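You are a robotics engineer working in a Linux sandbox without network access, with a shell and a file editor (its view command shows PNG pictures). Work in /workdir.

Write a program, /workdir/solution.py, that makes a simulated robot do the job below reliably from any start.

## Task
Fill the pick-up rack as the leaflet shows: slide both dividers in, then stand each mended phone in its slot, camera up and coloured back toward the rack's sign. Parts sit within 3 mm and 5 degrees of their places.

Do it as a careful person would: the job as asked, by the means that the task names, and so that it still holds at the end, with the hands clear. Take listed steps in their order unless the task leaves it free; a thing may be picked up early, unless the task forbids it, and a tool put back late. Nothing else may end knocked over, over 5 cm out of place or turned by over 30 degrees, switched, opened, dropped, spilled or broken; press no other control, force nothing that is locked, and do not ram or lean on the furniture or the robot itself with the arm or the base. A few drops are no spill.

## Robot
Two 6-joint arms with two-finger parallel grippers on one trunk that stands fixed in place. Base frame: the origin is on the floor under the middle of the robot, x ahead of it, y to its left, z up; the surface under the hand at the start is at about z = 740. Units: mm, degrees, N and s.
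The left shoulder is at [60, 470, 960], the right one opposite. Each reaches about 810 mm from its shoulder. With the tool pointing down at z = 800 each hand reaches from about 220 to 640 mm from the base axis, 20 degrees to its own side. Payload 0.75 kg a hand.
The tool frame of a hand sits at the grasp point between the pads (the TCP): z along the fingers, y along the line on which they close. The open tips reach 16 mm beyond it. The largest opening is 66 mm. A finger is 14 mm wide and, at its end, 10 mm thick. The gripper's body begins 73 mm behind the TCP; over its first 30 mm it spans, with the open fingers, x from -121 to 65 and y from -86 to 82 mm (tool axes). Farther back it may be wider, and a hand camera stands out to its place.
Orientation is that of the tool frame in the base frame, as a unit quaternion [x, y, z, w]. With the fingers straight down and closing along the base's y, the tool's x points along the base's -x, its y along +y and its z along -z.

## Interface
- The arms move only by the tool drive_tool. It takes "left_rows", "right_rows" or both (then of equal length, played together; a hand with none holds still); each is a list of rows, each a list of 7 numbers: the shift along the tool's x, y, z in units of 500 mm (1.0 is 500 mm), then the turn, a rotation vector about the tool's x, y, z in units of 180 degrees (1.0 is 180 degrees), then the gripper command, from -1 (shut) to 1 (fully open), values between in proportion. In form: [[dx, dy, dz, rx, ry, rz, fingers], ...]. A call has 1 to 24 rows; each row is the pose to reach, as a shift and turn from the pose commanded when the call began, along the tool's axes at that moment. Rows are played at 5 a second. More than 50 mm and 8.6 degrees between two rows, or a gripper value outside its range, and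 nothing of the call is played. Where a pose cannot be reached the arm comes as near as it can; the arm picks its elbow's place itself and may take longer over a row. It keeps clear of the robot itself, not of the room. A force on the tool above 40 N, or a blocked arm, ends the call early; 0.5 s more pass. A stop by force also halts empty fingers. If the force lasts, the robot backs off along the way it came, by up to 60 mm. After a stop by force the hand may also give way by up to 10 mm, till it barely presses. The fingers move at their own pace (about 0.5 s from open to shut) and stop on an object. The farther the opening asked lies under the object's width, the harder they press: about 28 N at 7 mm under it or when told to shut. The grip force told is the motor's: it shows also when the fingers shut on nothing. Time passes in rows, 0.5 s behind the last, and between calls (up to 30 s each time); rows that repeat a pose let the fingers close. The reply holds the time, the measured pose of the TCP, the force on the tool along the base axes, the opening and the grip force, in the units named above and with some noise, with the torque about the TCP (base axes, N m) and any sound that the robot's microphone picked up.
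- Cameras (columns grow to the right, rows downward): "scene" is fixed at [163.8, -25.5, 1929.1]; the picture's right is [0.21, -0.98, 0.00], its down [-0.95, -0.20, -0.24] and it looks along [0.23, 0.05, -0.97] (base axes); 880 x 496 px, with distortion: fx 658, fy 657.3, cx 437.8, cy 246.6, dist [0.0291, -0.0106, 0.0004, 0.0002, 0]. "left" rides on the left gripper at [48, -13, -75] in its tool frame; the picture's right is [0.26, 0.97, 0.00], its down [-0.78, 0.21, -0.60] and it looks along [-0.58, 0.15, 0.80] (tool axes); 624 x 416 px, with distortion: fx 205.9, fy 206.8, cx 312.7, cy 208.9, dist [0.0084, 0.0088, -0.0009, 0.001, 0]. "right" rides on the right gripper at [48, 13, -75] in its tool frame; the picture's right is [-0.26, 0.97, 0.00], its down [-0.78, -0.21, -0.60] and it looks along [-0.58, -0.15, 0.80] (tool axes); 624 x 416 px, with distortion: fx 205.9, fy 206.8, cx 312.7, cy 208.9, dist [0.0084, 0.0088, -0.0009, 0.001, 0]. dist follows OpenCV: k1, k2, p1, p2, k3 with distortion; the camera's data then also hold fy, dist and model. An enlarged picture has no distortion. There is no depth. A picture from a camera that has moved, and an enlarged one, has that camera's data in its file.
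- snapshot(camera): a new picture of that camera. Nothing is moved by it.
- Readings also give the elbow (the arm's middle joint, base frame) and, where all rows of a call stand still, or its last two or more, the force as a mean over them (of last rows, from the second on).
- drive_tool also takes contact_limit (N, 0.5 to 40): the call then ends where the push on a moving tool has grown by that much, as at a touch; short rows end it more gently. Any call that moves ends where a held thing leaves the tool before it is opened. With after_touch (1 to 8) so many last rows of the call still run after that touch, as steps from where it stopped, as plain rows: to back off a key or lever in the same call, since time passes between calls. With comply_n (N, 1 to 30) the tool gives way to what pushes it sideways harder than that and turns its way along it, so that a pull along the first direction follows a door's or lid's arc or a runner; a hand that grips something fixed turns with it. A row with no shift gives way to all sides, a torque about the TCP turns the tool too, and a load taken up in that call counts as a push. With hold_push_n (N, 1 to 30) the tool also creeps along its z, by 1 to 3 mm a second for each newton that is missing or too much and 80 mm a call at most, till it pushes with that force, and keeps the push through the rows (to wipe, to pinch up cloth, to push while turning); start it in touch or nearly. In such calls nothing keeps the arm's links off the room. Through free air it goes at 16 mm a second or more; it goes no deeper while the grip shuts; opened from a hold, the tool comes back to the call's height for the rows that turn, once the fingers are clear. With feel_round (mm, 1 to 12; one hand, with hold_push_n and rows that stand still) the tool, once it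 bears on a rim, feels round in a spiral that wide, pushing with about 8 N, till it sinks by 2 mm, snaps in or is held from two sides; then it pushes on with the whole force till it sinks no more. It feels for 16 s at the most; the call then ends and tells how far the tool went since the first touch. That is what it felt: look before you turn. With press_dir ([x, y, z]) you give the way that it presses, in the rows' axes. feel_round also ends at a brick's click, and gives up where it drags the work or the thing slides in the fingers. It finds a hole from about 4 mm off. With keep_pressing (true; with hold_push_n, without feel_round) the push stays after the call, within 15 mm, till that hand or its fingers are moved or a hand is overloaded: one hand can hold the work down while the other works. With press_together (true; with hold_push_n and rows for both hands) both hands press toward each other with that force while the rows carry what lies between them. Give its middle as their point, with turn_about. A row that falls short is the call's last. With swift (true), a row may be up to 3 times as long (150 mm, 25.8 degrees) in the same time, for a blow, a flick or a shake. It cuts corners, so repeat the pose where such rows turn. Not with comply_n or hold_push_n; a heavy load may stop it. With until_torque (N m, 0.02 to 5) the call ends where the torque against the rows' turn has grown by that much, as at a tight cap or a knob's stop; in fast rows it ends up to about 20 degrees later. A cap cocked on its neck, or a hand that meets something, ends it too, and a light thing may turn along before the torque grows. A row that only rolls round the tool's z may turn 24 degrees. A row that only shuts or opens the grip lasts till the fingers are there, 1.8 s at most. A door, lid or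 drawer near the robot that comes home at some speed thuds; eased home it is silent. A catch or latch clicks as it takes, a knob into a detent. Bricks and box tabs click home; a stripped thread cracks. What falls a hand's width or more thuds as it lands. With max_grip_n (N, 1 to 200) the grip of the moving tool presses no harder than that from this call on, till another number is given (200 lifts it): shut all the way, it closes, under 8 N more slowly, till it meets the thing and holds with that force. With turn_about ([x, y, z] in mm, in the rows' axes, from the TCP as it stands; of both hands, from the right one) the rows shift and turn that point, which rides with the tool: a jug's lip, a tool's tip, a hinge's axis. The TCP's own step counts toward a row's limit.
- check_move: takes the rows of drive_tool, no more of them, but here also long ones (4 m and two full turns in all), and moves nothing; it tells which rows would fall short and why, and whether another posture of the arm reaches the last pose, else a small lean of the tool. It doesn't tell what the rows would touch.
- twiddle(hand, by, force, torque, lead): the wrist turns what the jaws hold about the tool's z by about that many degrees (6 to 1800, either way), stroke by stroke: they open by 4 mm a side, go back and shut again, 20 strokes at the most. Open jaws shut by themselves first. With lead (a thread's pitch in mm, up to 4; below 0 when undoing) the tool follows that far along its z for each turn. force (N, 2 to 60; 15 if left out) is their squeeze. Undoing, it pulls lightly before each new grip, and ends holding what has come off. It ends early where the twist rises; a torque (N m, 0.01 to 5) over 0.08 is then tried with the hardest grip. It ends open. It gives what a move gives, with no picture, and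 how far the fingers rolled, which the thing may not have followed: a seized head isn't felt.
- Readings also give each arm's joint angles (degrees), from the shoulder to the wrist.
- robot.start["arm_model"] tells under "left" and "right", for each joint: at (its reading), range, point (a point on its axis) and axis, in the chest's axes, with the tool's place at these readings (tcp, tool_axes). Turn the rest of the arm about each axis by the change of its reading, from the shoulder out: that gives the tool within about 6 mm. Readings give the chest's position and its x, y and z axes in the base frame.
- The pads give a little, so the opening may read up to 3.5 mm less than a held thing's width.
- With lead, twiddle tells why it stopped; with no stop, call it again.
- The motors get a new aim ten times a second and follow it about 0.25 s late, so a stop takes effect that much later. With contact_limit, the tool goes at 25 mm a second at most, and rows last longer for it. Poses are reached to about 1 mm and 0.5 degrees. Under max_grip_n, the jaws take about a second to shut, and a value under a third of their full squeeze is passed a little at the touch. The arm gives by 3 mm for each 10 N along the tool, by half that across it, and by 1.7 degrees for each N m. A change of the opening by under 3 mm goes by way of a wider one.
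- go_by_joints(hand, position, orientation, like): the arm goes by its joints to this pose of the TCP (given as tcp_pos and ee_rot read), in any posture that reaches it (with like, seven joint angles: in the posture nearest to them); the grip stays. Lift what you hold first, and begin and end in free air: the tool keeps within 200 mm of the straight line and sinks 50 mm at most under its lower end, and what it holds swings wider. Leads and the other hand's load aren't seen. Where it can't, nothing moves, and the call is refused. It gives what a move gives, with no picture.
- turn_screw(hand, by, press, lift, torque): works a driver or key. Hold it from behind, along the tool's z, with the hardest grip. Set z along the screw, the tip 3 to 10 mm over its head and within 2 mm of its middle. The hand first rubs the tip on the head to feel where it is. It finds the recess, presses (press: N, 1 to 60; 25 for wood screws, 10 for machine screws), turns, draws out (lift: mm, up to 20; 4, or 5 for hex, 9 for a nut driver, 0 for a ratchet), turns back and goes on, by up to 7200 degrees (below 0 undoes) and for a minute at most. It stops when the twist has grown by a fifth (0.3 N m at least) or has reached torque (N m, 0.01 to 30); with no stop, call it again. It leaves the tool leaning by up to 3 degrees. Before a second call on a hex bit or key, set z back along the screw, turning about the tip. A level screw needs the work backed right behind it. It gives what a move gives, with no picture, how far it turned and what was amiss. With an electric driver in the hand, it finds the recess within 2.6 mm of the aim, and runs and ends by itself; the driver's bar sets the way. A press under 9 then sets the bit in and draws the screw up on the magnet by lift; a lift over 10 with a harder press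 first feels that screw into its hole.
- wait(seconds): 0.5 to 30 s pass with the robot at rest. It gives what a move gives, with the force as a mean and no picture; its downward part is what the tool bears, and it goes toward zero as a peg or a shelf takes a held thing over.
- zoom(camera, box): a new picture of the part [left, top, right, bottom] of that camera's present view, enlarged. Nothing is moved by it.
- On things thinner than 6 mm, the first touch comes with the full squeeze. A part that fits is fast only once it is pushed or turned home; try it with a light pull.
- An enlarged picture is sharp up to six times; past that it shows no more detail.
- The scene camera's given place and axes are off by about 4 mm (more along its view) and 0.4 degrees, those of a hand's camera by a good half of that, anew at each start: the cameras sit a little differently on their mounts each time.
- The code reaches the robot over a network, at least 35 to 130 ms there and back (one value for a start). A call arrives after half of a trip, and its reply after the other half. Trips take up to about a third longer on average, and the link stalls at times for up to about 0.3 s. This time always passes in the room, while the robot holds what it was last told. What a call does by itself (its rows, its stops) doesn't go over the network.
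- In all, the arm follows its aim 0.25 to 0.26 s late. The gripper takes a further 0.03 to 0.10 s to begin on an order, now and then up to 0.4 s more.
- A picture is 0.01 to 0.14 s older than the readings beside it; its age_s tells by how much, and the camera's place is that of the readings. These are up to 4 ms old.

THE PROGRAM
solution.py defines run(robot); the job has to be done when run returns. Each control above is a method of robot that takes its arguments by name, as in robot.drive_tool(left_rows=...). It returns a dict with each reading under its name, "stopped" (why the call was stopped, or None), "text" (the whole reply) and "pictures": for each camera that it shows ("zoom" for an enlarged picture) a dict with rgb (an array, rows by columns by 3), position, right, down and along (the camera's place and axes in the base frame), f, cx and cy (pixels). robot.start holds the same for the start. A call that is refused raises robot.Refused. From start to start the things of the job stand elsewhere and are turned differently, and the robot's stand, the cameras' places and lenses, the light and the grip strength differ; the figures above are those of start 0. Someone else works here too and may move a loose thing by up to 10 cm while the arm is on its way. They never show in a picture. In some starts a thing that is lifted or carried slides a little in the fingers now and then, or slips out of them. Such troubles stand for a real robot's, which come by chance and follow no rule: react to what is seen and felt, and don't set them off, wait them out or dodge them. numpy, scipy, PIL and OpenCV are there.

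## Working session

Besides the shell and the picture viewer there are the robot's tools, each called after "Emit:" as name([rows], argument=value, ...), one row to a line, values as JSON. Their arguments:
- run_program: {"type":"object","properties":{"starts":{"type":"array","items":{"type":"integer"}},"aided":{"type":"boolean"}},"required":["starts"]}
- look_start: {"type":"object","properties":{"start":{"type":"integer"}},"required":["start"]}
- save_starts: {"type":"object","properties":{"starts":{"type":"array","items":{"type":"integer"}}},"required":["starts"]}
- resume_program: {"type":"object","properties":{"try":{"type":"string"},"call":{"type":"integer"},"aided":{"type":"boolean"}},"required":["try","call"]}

Start 0 reads:
t: 0.0
left_tcp_pos: [317.3, 726.2, 994.5]
left_ee_rot: [0.0, 1.0, -0.012, -0.014]
left_wrist_force: [0.2, 0.1, -0.6]
left_torque: [-0.03, -0.01, 0.02]
left_gripper_width: 65.9
left_grip_force: 0.1
left_joint angles: [-44.6, 3.2, 0.0, 98.7, -0.2, 80.2, -44.6]
left_elbow: [115.3, 522.3, 1258.5]
right_tcp_pos: [321.3, -150.3, 1010.8]
right_ee_rot: [-0.002, 1.0, -0.004, -0.003]
right_wrist_force: [-0.6, 0.4, -0.1]
right_torque: [-0.08, 0.01, 0.01]
right_gripper_width: 66.2
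right_grip_force: 0.1
right_joint angles: [50.9, 11.4, 0.0, 84.7, 0.1, 84.5, 50.7]
right_elbow: [134.2, -381.9, 1241.3]
chest position: [0.2, -0.1, 960.1]
chest axes: [[1.0, 0.0, 0.0], [0.0, 1.0, 0.0], [0.0, 0.0, 1.0]]
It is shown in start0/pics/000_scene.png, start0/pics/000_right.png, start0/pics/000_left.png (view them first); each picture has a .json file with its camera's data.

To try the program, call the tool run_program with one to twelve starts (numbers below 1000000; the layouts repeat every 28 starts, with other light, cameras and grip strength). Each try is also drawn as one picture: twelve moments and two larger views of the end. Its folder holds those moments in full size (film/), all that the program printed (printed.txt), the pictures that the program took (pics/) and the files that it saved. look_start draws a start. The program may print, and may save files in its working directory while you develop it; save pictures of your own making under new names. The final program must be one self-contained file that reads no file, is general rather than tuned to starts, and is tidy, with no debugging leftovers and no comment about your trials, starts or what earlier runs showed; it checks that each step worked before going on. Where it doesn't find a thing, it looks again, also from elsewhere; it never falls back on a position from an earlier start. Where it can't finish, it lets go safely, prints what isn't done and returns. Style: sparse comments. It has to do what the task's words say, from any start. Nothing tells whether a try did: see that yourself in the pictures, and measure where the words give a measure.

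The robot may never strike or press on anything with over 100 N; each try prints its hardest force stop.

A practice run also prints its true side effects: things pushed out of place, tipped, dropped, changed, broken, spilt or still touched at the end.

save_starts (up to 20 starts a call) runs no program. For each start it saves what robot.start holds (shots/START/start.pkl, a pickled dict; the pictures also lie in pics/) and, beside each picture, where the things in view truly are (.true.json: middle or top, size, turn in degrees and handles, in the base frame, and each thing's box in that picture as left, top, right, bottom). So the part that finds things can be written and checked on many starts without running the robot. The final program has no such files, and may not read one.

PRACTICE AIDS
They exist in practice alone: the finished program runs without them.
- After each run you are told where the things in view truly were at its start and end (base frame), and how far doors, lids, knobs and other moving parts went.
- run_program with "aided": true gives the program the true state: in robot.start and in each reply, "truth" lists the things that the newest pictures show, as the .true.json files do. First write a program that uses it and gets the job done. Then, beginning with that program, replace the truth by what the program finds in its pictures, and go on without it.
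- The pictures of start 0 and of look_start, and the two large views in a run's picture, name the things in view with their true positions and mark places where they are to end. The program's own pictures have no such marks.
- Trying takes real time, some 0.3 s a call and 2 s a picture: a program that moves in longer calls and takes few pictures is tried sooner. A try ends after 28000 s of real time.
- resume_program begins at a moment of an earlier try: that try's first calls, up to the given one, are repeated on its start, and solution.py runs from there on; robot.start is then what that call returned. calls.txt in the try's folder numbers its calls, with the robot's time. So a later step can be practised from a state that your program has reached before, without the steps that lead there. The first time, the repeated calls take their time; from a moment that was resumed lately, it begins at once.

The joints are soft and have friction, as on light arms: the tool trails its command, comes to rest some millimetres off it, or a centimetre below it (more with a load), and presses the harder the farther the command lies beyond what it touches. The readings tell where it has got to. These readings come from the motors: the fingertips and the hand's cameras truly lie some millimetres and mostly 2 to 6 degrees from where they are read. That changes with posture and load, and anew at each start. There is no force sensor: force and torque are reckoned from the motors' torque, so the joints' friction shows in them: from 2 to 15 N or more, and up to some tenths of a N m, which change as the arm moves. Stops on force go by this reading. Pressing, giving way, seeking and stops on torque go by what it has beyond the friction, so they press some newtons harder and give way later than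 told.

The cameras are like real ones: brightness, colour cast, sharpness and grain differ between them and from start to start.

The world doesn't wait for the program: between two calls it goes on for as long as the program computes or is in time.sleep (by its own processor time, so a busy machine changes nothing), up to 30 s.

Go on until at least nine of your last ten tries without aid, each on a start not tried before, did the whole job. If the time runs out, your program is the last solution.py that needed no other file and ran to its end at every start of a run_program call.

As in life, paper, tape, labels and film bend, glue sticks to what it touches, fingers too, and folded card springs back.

```bash
cd /workdir; ls -laR . | head -50; nproc; free -g; python3 -c "import cv2, numpy, scipy, PIL; print(cv2.__version__, numpy.__version__, scipy.__version__, PIL.__version__)"; for f in start0/pics/*.json; do echo $f; cat $f; echo; done
```

```text
.:
total 16
drwxr-xr-x  4 agent agent 4096 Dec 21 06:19 .
drwxr-xr-x 22 root  root  4096 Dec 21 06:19 ..
drwxr-xr-x  2 agent agent 4096 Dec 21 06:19 pics
drwxr-xr-x  3 agent agent 4096 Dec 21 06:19 start0

./pics:
total 8
drwxr-xr-x 2 agent agent 4096 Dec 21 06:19 .
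drwxr-xr-x 4 agent agent 4096 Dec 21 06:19 ..

./start0:
total 12
drwxr-xr-x 3 agent agent 4096 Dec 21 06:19 .
drwxr-xr-x 4 agent agent 4096 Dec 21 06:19 ..
drwxr-xr-x 2 agent agent 4096 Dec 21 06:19 pics

./start0/pics:
total 1228
drwxr-xr-x 2 agent agent   4096 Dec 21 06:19 .
drwxr-xr-x 3 agent agent   4096 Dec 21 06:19 ..
-rw-r--r-- 1 agent agent    274 Jan  1  1970 000_left.json
-rw-r--r-- 1 agent agent 334921 Jan  1  1970 000_left.png
-rw-r--r-- 1 agent agent    276 Jan  1  1970 000_right.json
-rw-r--r-- 1 agent agent 335887 Jan  1  1970 000_right.png
-rw-r--r-- 1 agent agent    273 Jan  1  1970 000_scene.json
-rw-r--r-- 1 agent agent 558424 Jan  1  1970 000_scene.png
2
               total        used        free      shared  buff/cache   available
Mem:               3           0           3           0           0           3
Swap:              0           0           0
4.12.0 2.3.5 1.16.1 12.3.0
start0/pics/000_left.json
{"position": [272.2, 714.8, 1071.0], "right": [-0.2557, 0.9666, -0.0183], "down": [0.7927, 0.2204, 0.5685], "along": [0.5535, 0.1309, -0.8225], "f": 205.9, "cx": 312.7, "cy": 208.9, "fy": 206.8, "dist": [0.0084, 0.0088, -0.0009, 0.001, 0], "model": "radial", "age_s": 0.041}
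start0/pics/000_right.json
{"position": [274.3, -135.6, 1085.9], "right": [0.2525, 0.9675, -0.0111], "down": [0.7807, -0.1969, 0.5931], "along": [0.5717, -0.1584, -0.8051], "f": 205.9, "cx": 312.7, "cy": 208.9, "fy": 206.8, "dist": [0.0084, 0.0088, -0.0009, 0.001, 0], "model": "radial", "age_s": 0.037}
start0/pics/000_scene.json
{"position": [163.8, -25.5, 1929.1], "right": [0.2056, -0.9786, 0.0], "down": [-0.951, -0.1998, -0.2359], "along": [0.2309, 0.0485, -0.9718], "f": 658.0, "cx": 437.8, "cy": 246.6, "fy": 657.3, "dist": [0.0291, -0.0106, 0.0004, 0.0002, 0], "model": "radial", "age_s": 0.033}
```

View /workdir/start0/pics/000_scene.png

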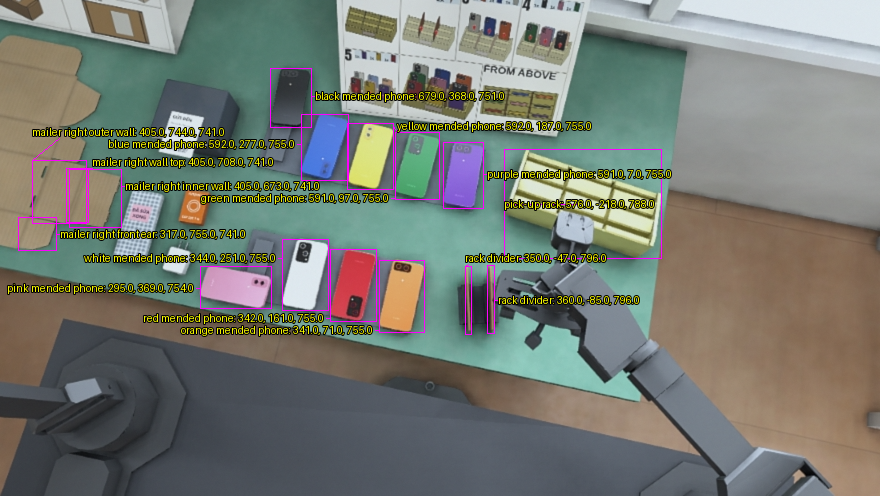

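View /workdir/start0/pics/000_right.png

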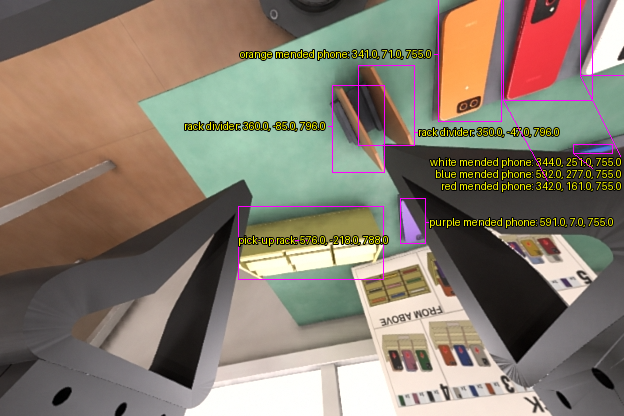

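View /workdir/start0/pics/000_left.png

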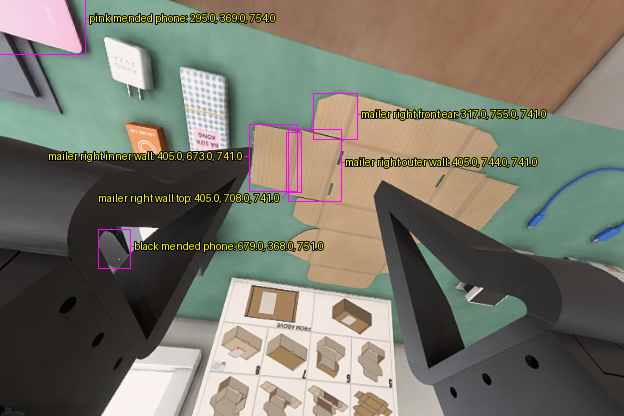

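Emit:
save_starts(starts=[0,1,2,3,4,5,6,7,8,9,10,11,12,13])

```text
shots/0: start.pkl, pics/000_scene.true.json, pics/000_right.true.json, pics/000_left.true.json
shots/1: start.pkl, pics/000_scene.true.json, pics/000_right.true.json, pics/000_left.true.json
shots/2: start.pkl, pics/000_scene.true.json, pics/000_right.true.json, pics/000_left.true.json
shots/3: start.pkl, pics/000_scene.true.json, pics/000_right.true.json, pics/000_left.true.json
shots/4: start.pkl, pics/000_scene.true.json, pics/000_right.true.json, pics/000_left.true.json
shots/5: start.pkl, pics/000_scene.true.json, pics/000_right.true.json, pics/000_left.true.json
shots/6: start.pkl, pics/000_scene.true.json, pics/000_right.true.json, pics/000_left.true.json
shots/7: start.pkl, pics/000_scene.true.json, pics/000_right.true.json, pics/000_left.true.json
shots/8: start.pkl, pics/000_scene.true.json, pics/000_right.true.json, pics/000_left.true.json
shots/9: start.pkl, pics/000_scene.true.json, pics/000_right.true.json, pics/000_left.true.json
shots/10: start.pkl, pics/000_scene.true.json, pics/000_right.true.json, pics/000_left.true.json
shots/11: start.pkl, pics/000_scene.true.json, pics/000_right.true.json, pics/000_left.true.json
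shots/12: start.pkl, pics/000_scene.true.json, pics/000_right.true.json, pics/000_left.true.json
shots/13: start.pkl, pics/000_scene.true.json, pics/000_right.true.json, pics/000_left.true.json
```

```bash
cd /workdir; cat > solution.py <<'E'
import numpy as np, cv2
def run(robot):
    s = robot.start
    for k,v in s.items():
        if k not in ('pictures',): print(k, v)
    for i,b in enumerate([[330,0,600,150],[340,50,480,130],[440,50,580,140],[340,0,480,80],[450,0,590,80],[490,135,680,275],[440,245,520,345],[190,220,440,345],[260,55,500,220]]):
        r = robot.zoom(camera='scene', box=b)
        print(r['text'])
        print({k:(v if k!='rgb' else v.shape) for k,v in r['pictures']['zoom'].items()})
E
```

```text
(no output)
```

Emit:
run_program(starts=[0], aided=true)

```text
start 0: the program ran to its end; ended at 1 s after 9 calls; force stops 0; side effects: none; picture: runs/002_start0/film.png
truly, at the start (base frame, mm): pick-up rack middle [576.0, -218.0, 788.0], turned 83.0 degrees; rack divider middle [350.0, -47.0, 796.0], turned -76.0 degrees; rack divider middle [360.0, -85.0, 796.0], turned -76.0 degrees; white mended phone middle [344.0, 251.0, 755.0], turned -89.0 degrees; blue mended phone middle [592.0, 277.0, 755.0], turned 87.0 degrees; orange mended phone middle [341.0, 71.0, 755.0], turned -90.0 degrees; green mended phone middle [591.0, 97.0, 755.0], turned -92.0 degrees; pink mended phone middle [295.0, 369.0, 754.0], turned 180.0 degrees; black mended phone middle [679.0, 368.0, 751.0], turned -83.0 degrees; red mended phone middle [342.0, 161.0, 755.0], turned 90.0 degrees; yellow mended phone middle [592.0, 187.0, 755.0], turned -92.0 degrees; purple mended phone middle [591.0, 7.0, 755.0], turned -88.0 degrees; mailer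 right front ear middle [317.0, 755.0, 741.0], turned to -0.0 degrees (shut 90.0, open 0.0); mailer right wall top middle [405.0, 708.0, 741.0], turned to 0.0 degrees (shut 90.0, open 0.0); mailer right outer wall middle [405.0, 744.0, 741.0], turned to -0.0 degrees (shut 90.0, open 0.0); mailer right inner wall middle [405.0, 673.0, 741.0], turned to 0.0 degrees (shut 90.0, open 0.0)
truly, at the end (base frame, mm): pick-up rack middle [576.0, -218.0, 788.0], turned 83.0 degrees; rack divider middle [350.0, -47.0, 796.0], turned -76.0 degrees; rack divider middle [360.0, -85.0, 796.0], turned -76.0 degrees; white mended phone middle [344.0, 251.0, 755.0], turned -89.0 degrees; blue mended phone middle [592.0, 277.0, 755.0], turned 87.0 degrees; orange mended phone middle [341.0, 71.0, 755.0], turned -90.0 degrees; green mended phone middle [591.0, 97.0, 755.0], turned -92.0 degrees; pink mended phone middle [295.0, 369.0, 754.0], turned 180.0 degrees; black mended phone middle [679.0, 368.0, 751.0], turned -83.0 degrees; red mended phone middle [342.0, 161.0, 755.0], turned 90.0 degrees; yellow mended phone middle [592.0, 187.0, 755.0], turned -92.0 degrees; purple mended phone middle [591.0, 7.0, 755.0], turned -88.0 degrees; mailer right front ear middle [317.0, 755.0, 741.0], turned to -0.0 degrees (shut 90.0, open 0.0); mailer right wall top middle [405.0, 708.0, 741.0], turned to 0.0 degrees (shut 90.0, open 0.0); mailer right outer wall middle [405.0, 744.0, 741.0], turned to -0.0 degrees (shut 90.0, open 0.0); mailer right inner wall middle [405.0, 673.0, 741.0], turned to 0.0 degrees (shut 90.0, open 0.0)
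truly, parts that move: mailer right front ear turns from 90 (shut) to 0 (open) degrees: -0 at the start, -0 to -0 on the way, -0 at the end; mailer right wall top turns from 90 (shut) to 0 (open) degrees: 0 at the start, 0 to 0 on the way, 0 at the end; mailer right outer wall turns from 90 (shut) to 0 (open) degrees: -0 at the start, -0 to -0 on the way, -0 at the end; mailer right inner wall turns from 90 (shut) to 0 (open) degrees: 0 at the start, 0 to 0 on the way, 0 at the end
': 2148.5, 'cx': 351.5, 'cy': 807.7, 'age_s': 0.036, 'rgb': (497, 880, 3)}
6.23 times; it has an f, cx and cy of its own
{'position': array([ 163.8,  -25.5, 1929.1]), 'right': array([ 0.2056, -0.9786,  0.    ]), 'down': array([-0.951 , -0.1998, -0.2359]), 'along': array([ 0.2309,  0.0485, -0.9718]), 'f': 4099.7, 'cx': 612.7, 'cy': 1223.4, 'age_s': 0.033, 'rgb': (497, 880, 3)}
5.53 times; it has an f, cx and cy of its own
{'position': array([ 163.8,  -25.5, 1929.1]), 'right': array([ 0.2056, -0.9786,  0.    ]), 'down': array([-0.951 , -0.1998, -0.2359]), 'along': array([ 0.2309,  0.0485, -0.9718]), 'f': 3640.9, 'cx': 41.4, 'cy': 1086.6, 'age_s': 0.016, 'rgb': (497, 880, 3)}
6.25 times; it has an f, cx and cy of its own
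{'position': array([ 163.8,  -25.5, 1929.1]), 'right': array([ 0.2056, -0.9786,  0.    ]), 'down': array([-0.951 , -0.1998, -0.2359]), 'along': array([ 0.2309,  0.0485, -0.9718]), 'f': 4112.1, 'cx': 613.3, 'cy': 1537.5, 'age_s': 0.016, 'rgb': (497, 880, 3)}
6.24 times; it has an f, cx and cy of its own
{'position': array([ 163.8,  -25.5, 1929.1]), 'right': array([ 0.2056, -0.9786,  0.    ]), 'down': array([-0.951 , -0.1998, -0.2359]), 'along': array([ 0.2309,  0.0485, -0.9718]), 'f': 4103.8, 'cx': -71.0, 'cy': 1534.4, 'age_s': 0.026, 'rgb': (497, 880, 3)}
3.55 times; it has an f, cx and cy of its own
{'position': array([ 163.8,  -25.5, 1929.1]), 'right': array([ 0.2056, -0.9786,  0.    ]), 'down': array([-0.951 , -0.1998, -0.2359]), 'along': array([ 0.2309,  0.0485, -0.9718]), 'f': 2337.3, 'cx': -81.2, 'cy': 396.4, 'age_s': 0.027, 'rgb': (497, 880, 3)}
4.97 times; it has an f, cx and cy of its own
{'position': array([ 163.8,  -25.5, 1929.1]), 'right': array([ 0.2056, -0.9786,  0.    ]), 'down': array([-0.951 , -0.1998, -0.2359]), 'along': array([ 0.2309,  0.0485, -0.9718]), 'f': 3271.9, 'cx': 230.3, 'cy': 7.9, 'age_s': 0.037, 'rgb': (497, 880, 3)}
3.53 times; it has an f, cx and cy of its own
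{'position': array([ 163.8,  -25.5, 1929.1]), 'right': array([ 0.2056, -0.9786,  0.    ]), 'down': array([-0.951 , -0.1998, -0.2359]), 'along': array([ 0.2309,  0.0485, -0.9718]), 'f': 2324.0, 'cx': 872.0, 'cy': 121.9, 'age_s': 0.023, 'rgb': (497, 880, 3)}
3.02 times; it has an f, cx and cy of its own
{'position': array([ 163.8,  -25.5, 1929.1]), 'right': array([ 0.2056, -0.9786,  0.    ]), 'down': array([-0.951 , -0.1998, -0.2359]), 'along': array([ 0.2309,  0.0485, -0.9718]), 'f': 1986.3, 'cx': 613.9, 'cy': 577.6, 'age_s': 0.033, 'rgb': (497, 880, 3)}
```

```bash
cd /workdir; ls -R runs/002_start0; cat runs/002_start0/printed.txt | head -40; cat shots/0/pics/000_scene.true.json
```

```text
runs/002_start0:
calls.txt
film
film.png
pics
printed.txt
solution.py

runs/002_start0/film:
00_0s.png
01_0s.png
02_0s.png
03_0s.png
04_0s.png
05_0s.png
06_1s.png
07_1s.png
08_1s.png
09_1s.png
10_1s.png
11_1s.png

runs/002_start0/pics:
000_left.json
000_left.png
000_right.json
000_right.png
000_scene.json
000_scene.png
001_zoom.json
001_zoom.png
002_zoom.json
002_zoom.png
003_zoom.json
003_zoom.png
004_zoom.json
004_zoom.png
005_zoom.json
005_zoom.png
006_zoom.json
006_zoom.png
007_zoom.json
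007_zoom.png
008_zoom.json
008_zoom.png
009_zoom.json
009_zoom.png
stopped None
text t: 0.0
left_tcp_pos: [317.3, 726.2, 994.5]
left_ee_rot: [0.0, 1.0, -0.012, -0.014]
left_wrist_force: [0.2, 0.1, -0.6]
left_torque: [-0.03, -0.01, 0.02]
left_gripper_width: 65.9
left_grip_force: 0.1
left_joint angles: [-44.6, 3.2, 0.0, 98.7, -0.2, 80.2, -44.6]
left_elbow: [115.3, 522.3, 1258.5]
right_tcp_pos: [321.3, -150.3, 1010.8]
right_ee_rot: [-0.002, 1.0, -0.004, -0.003]
right_wrist_force: [-0.6, 0.4, -0.1]
right_torque: [-0.08, 0.01, 0.01]
right_gripper_width: 66.2
right_grip_force: 0.1
right_joint angles: [50.9, 11.4, 0.0, 84.7, 0.1, 84.5, 50.7]
right_elbow: [134.2, -381.9, 1241.3]
chest position: [0.2, -0.1, 960.1]
chest axes: [[1.0, 0.0, 0.0], [0.0, 1.0, 0.0], [0.0, 0.0, 1.0]]
t 0.0
left_tcp_pos [317.3, 726.2, 994.5]
left_ee_rot [0.0, 1.0, -0.012, -0.014]
left_wrist_force [0.2, 0.1, -0.6]
left_torque [-0.03, -0.01, 0.02]
left_gripper_width 65.9
left_grip_force 0.1
left_joint angles [-44.6, 3.2, 0.0, 98.7, -0.2, 80.2, -44.6]
left_elbow [115.3, 522.3, 1258.5]
right_tcp_pos [321.3, -150.3, 1010.8]
right_ee_rot [-0.002, 1.0, -0.004, -0.003]
right_wrist_force [-0.6, 0.4, -0.1]
right_torque [-0.08, 0.01, 0.01]
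right_gripper_width 66.2
right_grip_force 0.1
right_joint angles [50.9, 11.4, 0.0, 84.7, 0.1, 84.5, 50.7]
right_elbow [134.2, -381.9, 1241.3]
chest position [0.2, -0.1, 960.1]
chest axes [[1.0, 0.0, 0.0], [0.0, 1.0, 0.0], [0.0, 0.0, 1.0]]
truth [{'name': 'pick-up rack', 'centre': [576.0, -218.0, 788.0], 'size': [258.0, 116.0, 97.0], 'yaw': 83.0, 'tilt': 0, 'foot_top_z': [740.0, 837.0]}, {'name': 'rack divider', 'centre': [350.0, -47.0, 796.0], 'size': [3.0, 105.0, 104.0], 'yaw': -76.0, 'tilt': 2, 'foot_top_z': [744.0, 848.0]}, {'name': 'rack divider', 'centre': [360.0, -85.0, 796.0], 'size': [3.0, 105.0, 104.0], 'yaw': -76.0, 'tilt': 2, 'foot_top_z': [744.0, 848.0]}, {'name': 'white mended phone', 'centre': [344.0, 251.0, 755.0], 'size': [59.0, 125.0, 8.0], 'yaw': -89.0, 'tilt': 0, 'foot_top_z': [751.0, 759.0]}, {'name': 'blue mended phone', 'centre': [592.0, 277.0, 755.0], 'size': [59.0, 125.0, 8.0], 'yaw': 87.0, 'tilt': 0, 'foot_top_z': [751.0, 759.0]}, {'name': 'orange mended phone', 'centre': [341.0, 71.0, 755.0], 'size': [59.0, 125.0, 8.0], 'yaw': -90.0, 'tilt': 0, 'foot_top_z': [751.0, 759.0]}, {'name': 'green mended phone', 'centre': [591.0, 97.0, 755.0], 'size': [59.0, 125.0, 8.0], 'yaw': -92.0, 'tilt': 0, 'foot_top_z': [751.0, 759.0]}, {'name': 'pink mended phone', 'centre': [295.0, 369.0, 754.0], 'size': [59.0, 125.0, 8.0], 'yaw': 180.0, 'tilt': 9, 'foot_top_z': [740.0, 767.0]}, {'name': 'black mended phone', 'centre': [679.0, 368.0, 751.0], 'size': [59.0, 125.0, 8.0], 'yaw': -83.0, 'tilt': 6, 'foot_top_z': [740.0, 762.0]}, {'name': 'red mended phone', 'centre': [342.0, 161.0, 755.0], 'size': [59.0, 125.0, 8.0], 'yaw': 90.0, 'tilt': 0, 'foot_top_z': [751.0, 759.0]}, {'name': 'yellow mended phone', 'centre': [592.0, 187.0, 755.0], 'size': [59.0, 125.0, 8.0], 'yaw':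 -92.0, 'tilt': 0, 'foot_top_z': [751.0, 759.0]}, {'name': 'purple mended phone', 'centre': [591.0, 7.0, 755.0], 'size': [59.0, 125.0, 8.0], 'yaw': -88.0, 'tilt': 0, 'foot_top_z': [751.0, 759.0]}, {'name': 'mailer right front ear', 'centre': [317.0, 755.0, 741.0], 'handles': [[321.0, 736.0, 741.0]], 'moves': 'turns', 'axis': [-1.0, 0.0, 0.0], 'pivot': [315.0, 780.0, 741.0], 'now': -0.0, 'shut_open': [90.0, 0.0]}, {'name': 'mailer right wall top', 'centre': [405.0, 708.0, 741.0], 'moves': 'turns', 'axis': [-1.0, 0.0, 0.0], 'pivot': [405.0, 712.0, 741.0], 'now': 0.0, 'shut_open': [90.0, 0.0]}, {'name': 'mailer right outer wall', 'centre': [405.0, 744.0, 741.0], 'moves': 'turns', 'axis': [-1.0, 0.0, 0.0], 'pivot': [405.0, 777.0, 741.0], 'now': -0.0, 'shut_open': [90.0, 0.0]}, {'name': 'mailer right inner wall', 'centre': [405.0, 673.0, 741.0], 'handles': [[405.0, 649.0, 741.0]], 'moves': 'turns', 'axis': [-1.0, 0.0, 0.0], 'pivot': [405.0, 705.0, 741.0], 'now': 0.0, 'shut_open': [90.0, 0.0]}]
{"time_s": 0.0, "things": [{"name": "pick-up rack", "centre": [576.0, -218.0, 788.0], "size": [258.0, 116.0, 97.0], "yaw": 83.0, "tilt": 0, "foot_top_z": [740.0, 837.0], "box": [504, 149, 661, 258]}, {"name": "rack divider", "centre": [350.0, -47.0, 796.0], "size": [3.0, 105.0, 104.0], "yaw": -76.0, "tilt": 2, "foot_top_z": [744.0, 848.0], "box": [465, 266, 471, 334]}, {"name": "rack divider", "centre": [360.0, -85.0, 796.0], "size": [3.0, 105.0, 104.0], "yaw": -76.0, "tilt": 2, "foot_top_z": [744.0, 848.0], "box": [487, 265, 494, 333]}, {"name": "white mended phone", "centre": [344.0, 251.0, 755.0], "size": [59.0, 125.0, 8.0], "yaw": -89.0, "tilt": 0, "foot_top_z": [751.0, 759.0], "box": [282, 239, 328, 310]}, {"name": "blue mended phone", "centre": [592.0, 277.0, 755.0], "size": [59.0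, 125.0, 8.0], "yaw": 87.0, "tilt": 0, "foot_top_z": [751.0, 759.0], "box": [301, 114, 348, 180]}, {"name": "orange mended phone", "centre": [341.0, 71.0, 755.0], "size": [59.0, 125.0, 8.0], "yaw": -90.0, "tilt": 0, "foot_top_z": [751.0, 759.0], "box": [379, 260, 424, 332]}, {"name": "green mended phone", "centre": [591.0, 97.0, 755.0], "size": [59.0, 125.0, 8.0], "yaw": -92.0, "tilt": 0, "foot_top_z": [751.0, 759.0], "box": [395, 132, 439, 199]}, {"name": "pink mended phone", "centre": [295.0, 369.0, 754.0], "size": [59.0, 125.0, 8.0], "yaw": 180.0, "tilt": 9, "foot_top_z": [740.0, 767.0], "box": [200, 266, 271, 308]}, {"name": "black mended phone", "centre": [679.0, 368.0, 751.0], "size": [59.0, 125.0, 8.0], "yaw": -83.0, "tilt": 6, "foot_top_z": [740.0, 762.0], "box": [270, 68, 311, 127]}, {"name": "red mended phone", "centre": [342.0, 161.0, 755.0], "size": [59.0, 125.0, 8.0], "yaw": 90.0, "tilt": 0, "foot_top_z": [751.0, 759.0], "box": [330, 249, 376, 321]}, {"name": "yellow mended phone", "centre": [592.0, 187.0, 755.0], "size": [59.0, 125.0, 8.0], "yaw": -92.0, "tilt": 0, "foot_top_z": [751.0, 759.0], "box": [347, 123, 393, 189]}, {"name": "purple mended phone", "centre": [591.0, 7.0, 755.0], "size": [59.0, 125.0, 8.0], "yaw": -88.0, "tilt": 0, "foot_top_z": [751.0, 759.0], "box": [443, 142, 483, 208]}, {"name": "mailer right front ear", "centre": [317.0, 755.0, 741.0], "handles": [[321.0, 736.0, 741.0]], "moves": "turns", "axis": [-1.0, 0.0, 0.0], "pivot": [315.0, 780.0, 741.0], "now": -0.0, "shut_open": [90.0, 0.0], "box": [18, 217, 56, 250]}, {"name": "mailer right wall top", "centre": [405.0, 708.0, 741.0], "moves": "turns", "axis": [-1.0, 0.0, 0.0], "pivot": [405.0, 712.0, 741.0], "now": 0.0, "shut_open": [90.0, 0.0], "box": [66, 168, 88, 222]}, {"name": "mailer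 right outer wall", "centre": [405.0, 744.0, 741.0], "moves": "turns", "axis": [-1.0, 0.0, 0.0], "pivot": [405.0, 777.0, 741.0], "now": -0.0, "shut_open": [90.0, 0.0], "box": [32, 160, 86, 223]}, {"name": "mailer right inner wall", "centre": [405.0, 673.0, 741.0], "handles": [[405.0, 649.0, 741.0]], "moves": "turns", "axis": [-1.0, 0.0, 0.0], "pivot": [405.0, 705.0, 741.0], "now": 0.0, "shut_open": [90.0, 0.0], "box": [69, 169, 121, 227]}]}
```

View /workdir/runs/002_start0/pics/001_zoom.png

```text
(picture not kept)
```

View /workdir/runs/002_start0/pics/002_zoom.png

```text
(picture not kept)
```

View /workdir/runs/002_start0/pics/003_zoom.png

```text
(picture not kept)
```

View /workdir/runs/002_start0/pics/006_zoom.png

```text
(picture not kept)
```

View /workdir/runs/002_start0/pics/007_zoom.png

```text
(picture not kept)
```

View /workdir/runs/002_start0/pics/008_zoom.png

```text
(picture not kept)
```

View /workdir/runs/002_start0/pics/009_zoom.png

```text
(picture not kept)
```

View /workdir/runs/002_start0/film.png

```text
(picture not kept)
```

```bash
cd /workdir; python3 - <<'E'
import cv2, numpy as np, pickle, json
ims=[]
for s in range(14):
    d=pickle.load(open(f'shots/{s}/start.pkl','rb'))
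    im=d['pictures']['scene']['rgb'][:,:,::-1].copy()
    cv2.putText(im,str(s),(10,480),0,1,(0,0,255),2)
    ims.append(im)
    p=d['pictures']['scene']
    print(s,im.shape,p['position'],p['along'],p['f'],d['left_tcp_pos'],d['right_tcp_pos'],d['chest position'], d['right_elbow'])
for k in range(0,14,4):
    g=ims[k:k+4]
    while len(g)<4:g.append(np.zeros_like(ims[0]))
    cv2.imwrite(f'pics/m{k}.png',np.vstack([np.hstack(g[:2]),np.hstack(g[2:])]))
print(d.keys()); print(d['arm_model'])
print({k:v for k,v in d['pictures']['left'].items() if k!='rgb'})
E
```

```text
0 (496, 880, 3) [ 163.8  -25.5 1929.1] [ 0.2309  0.0485 -0.9718] 658.0 [317.3, 726.2, 994.5] [321.3, -150.3, 1010.8] [0.2, -0.1, 960.1] [134.2, -381.9, 1241.3]
1 (496, 880, 3) [  72.9 -126.  1774. ] [ 0.3884  0.1214 -0.9135] 658.0 [269.5, 105.7, 1074.7] [328.5, -131.3, 1044.9] [0.7, -0.4, 958.4] [144.9, -363.5, 1234.8]
2 (496, 880, 3) [ 103.9  -62.  1804.3] [ 0.2812 -0.0696 -0.9571] 529.8 [348.9, 59.9, 1011.1] [324.5, -265.8, 1098.2] [0.0, 0.4, 960.6] [89.1, -446.9, 1263.9]
3 (496, 880, 3) [ 160.4  320.8 1792.4] [ 0.2902 -0.2398 -0.9264] 459.8 [333.2, 117.8, 982.0] [264.7, -116.8, 1073.1] [0.3, 1.1, 958.8] [116.6, -373.0, 1243.4]
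4 (496, 880, 3) [ 273.3  112.9 1820.1] [ 0.1781 -0.1803 -0.9674] 422.9 [351.2, 48.4, 980.0] [349.8, -281.3, 1059.7] [1.3, 0.0, 959.7] [99.4, -443.6, 1260.3]
5 (496, 880, 3) [ 203.  -334.4 1785.4] [ 0.1913  0.2697 -0.9437] 550.8 [341.2, 90.4, 981.2] [360.1, -285.5, 1016.9] [-0.9, 0.3, 960.5] [105.4, -442.4, 1261.0]
6 (496, 880, 3) [ 163.4 -224.7 1818.8] [ 0.2704  0.0598 -0.9609] 548.3 [289.6, -3.7, 1036.0] [420.3, -390.1, 1038.4] [0.4, -0.4, 959.8] [129.7, -452.2, 1255.5]
7 (496, 880, 3) [ 200.8   84.  1794.9] [ 0.2052 -0.0774 -0.9757] 475.7 [386.4, 158.9, 981.8] [385.9, -157.4, 981.5] [-0.4, -0.2, 960.6] [173.0, -360.7, 1222.8]
8 (496, 880, 3) [ -13.2  231.7 2144.4] [ 0.3133 -0.1989 -0.9286] 658.0 [349.0, 55.0, 979.5] [326.5, -260.7, 1082.8] [0.1, 0.4, 960.4] [94.0, -445.2, 1264.9]
9 (496, 880, 3) [ 134.6   94.5 1954.1] [ 0.201  -0.2101 -0.9568] 607.9 [395.4, 605.4, 1000.4] [360.8, -414.4, 1010.8] [0.7, 0.2, 959.5] [73.8, -466.2, 1265.6]
10 (496, 880, 3) [ 276.4 -250.8 1833.1] [ 0.0929  0.1833 -0.9787] 534.7 [337.6, 106.3, 1046.0] [380.1, -304.3, 1043.9] [-0.5, 0.6, 959.5] [114.7, -439.5, 1260.3]
11 (496, 880, 3) [ 240.3 -426.7 1807.5] [ 0.2151  0.3092 -0.9264] 559.9 [289.5, 20.4, 1056.4] [414.2, -345.7, 1057.4] [-0.1, -0.8, 959.5] [131.6, -445.0, 1253.7]
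12 (496, 880, 3) [ 143.    71.6 2186. ] [ 0.2038 -0.1017 -0.9737] 658.0 [352.3, 31.6, 979.1] [432.6, -328.1, 1031.6] [-0.4, -0.2, 959.4] [151.2, -432.5, 1246.9]
13 (496, 880, 3) [ 293.6   29.  1808.9] [ 0.0973 -0.093  -0.9909] 452.2 [339.7, 98.4, 1023.4] [357.6, -216.7, 1035.0] [0.1, -0.2, 960.5] [129.0, -409.2, 1251.0]
dict_keys(['stopped', 'text', 't', 'left_tcp_pos', 'left_ee_rot', 'left_wrist_force', 'left_torque', 'left_gripper_width', 'left_grip_force', 'left_joint angles', 'left_elbow', 'right_tcp_pos', 'right_ee_rot', 'right_wrist_force', 'right_torque', 'right_gripper_width', 'right_grip_force', 'right_joint angles', 'right_elbow', 'chest position', 'chest axes', 'pictures'])Traceback (most recent call last):
  File "<stdin>", line 14, in <module>
KeyError: 'arm_model'
```

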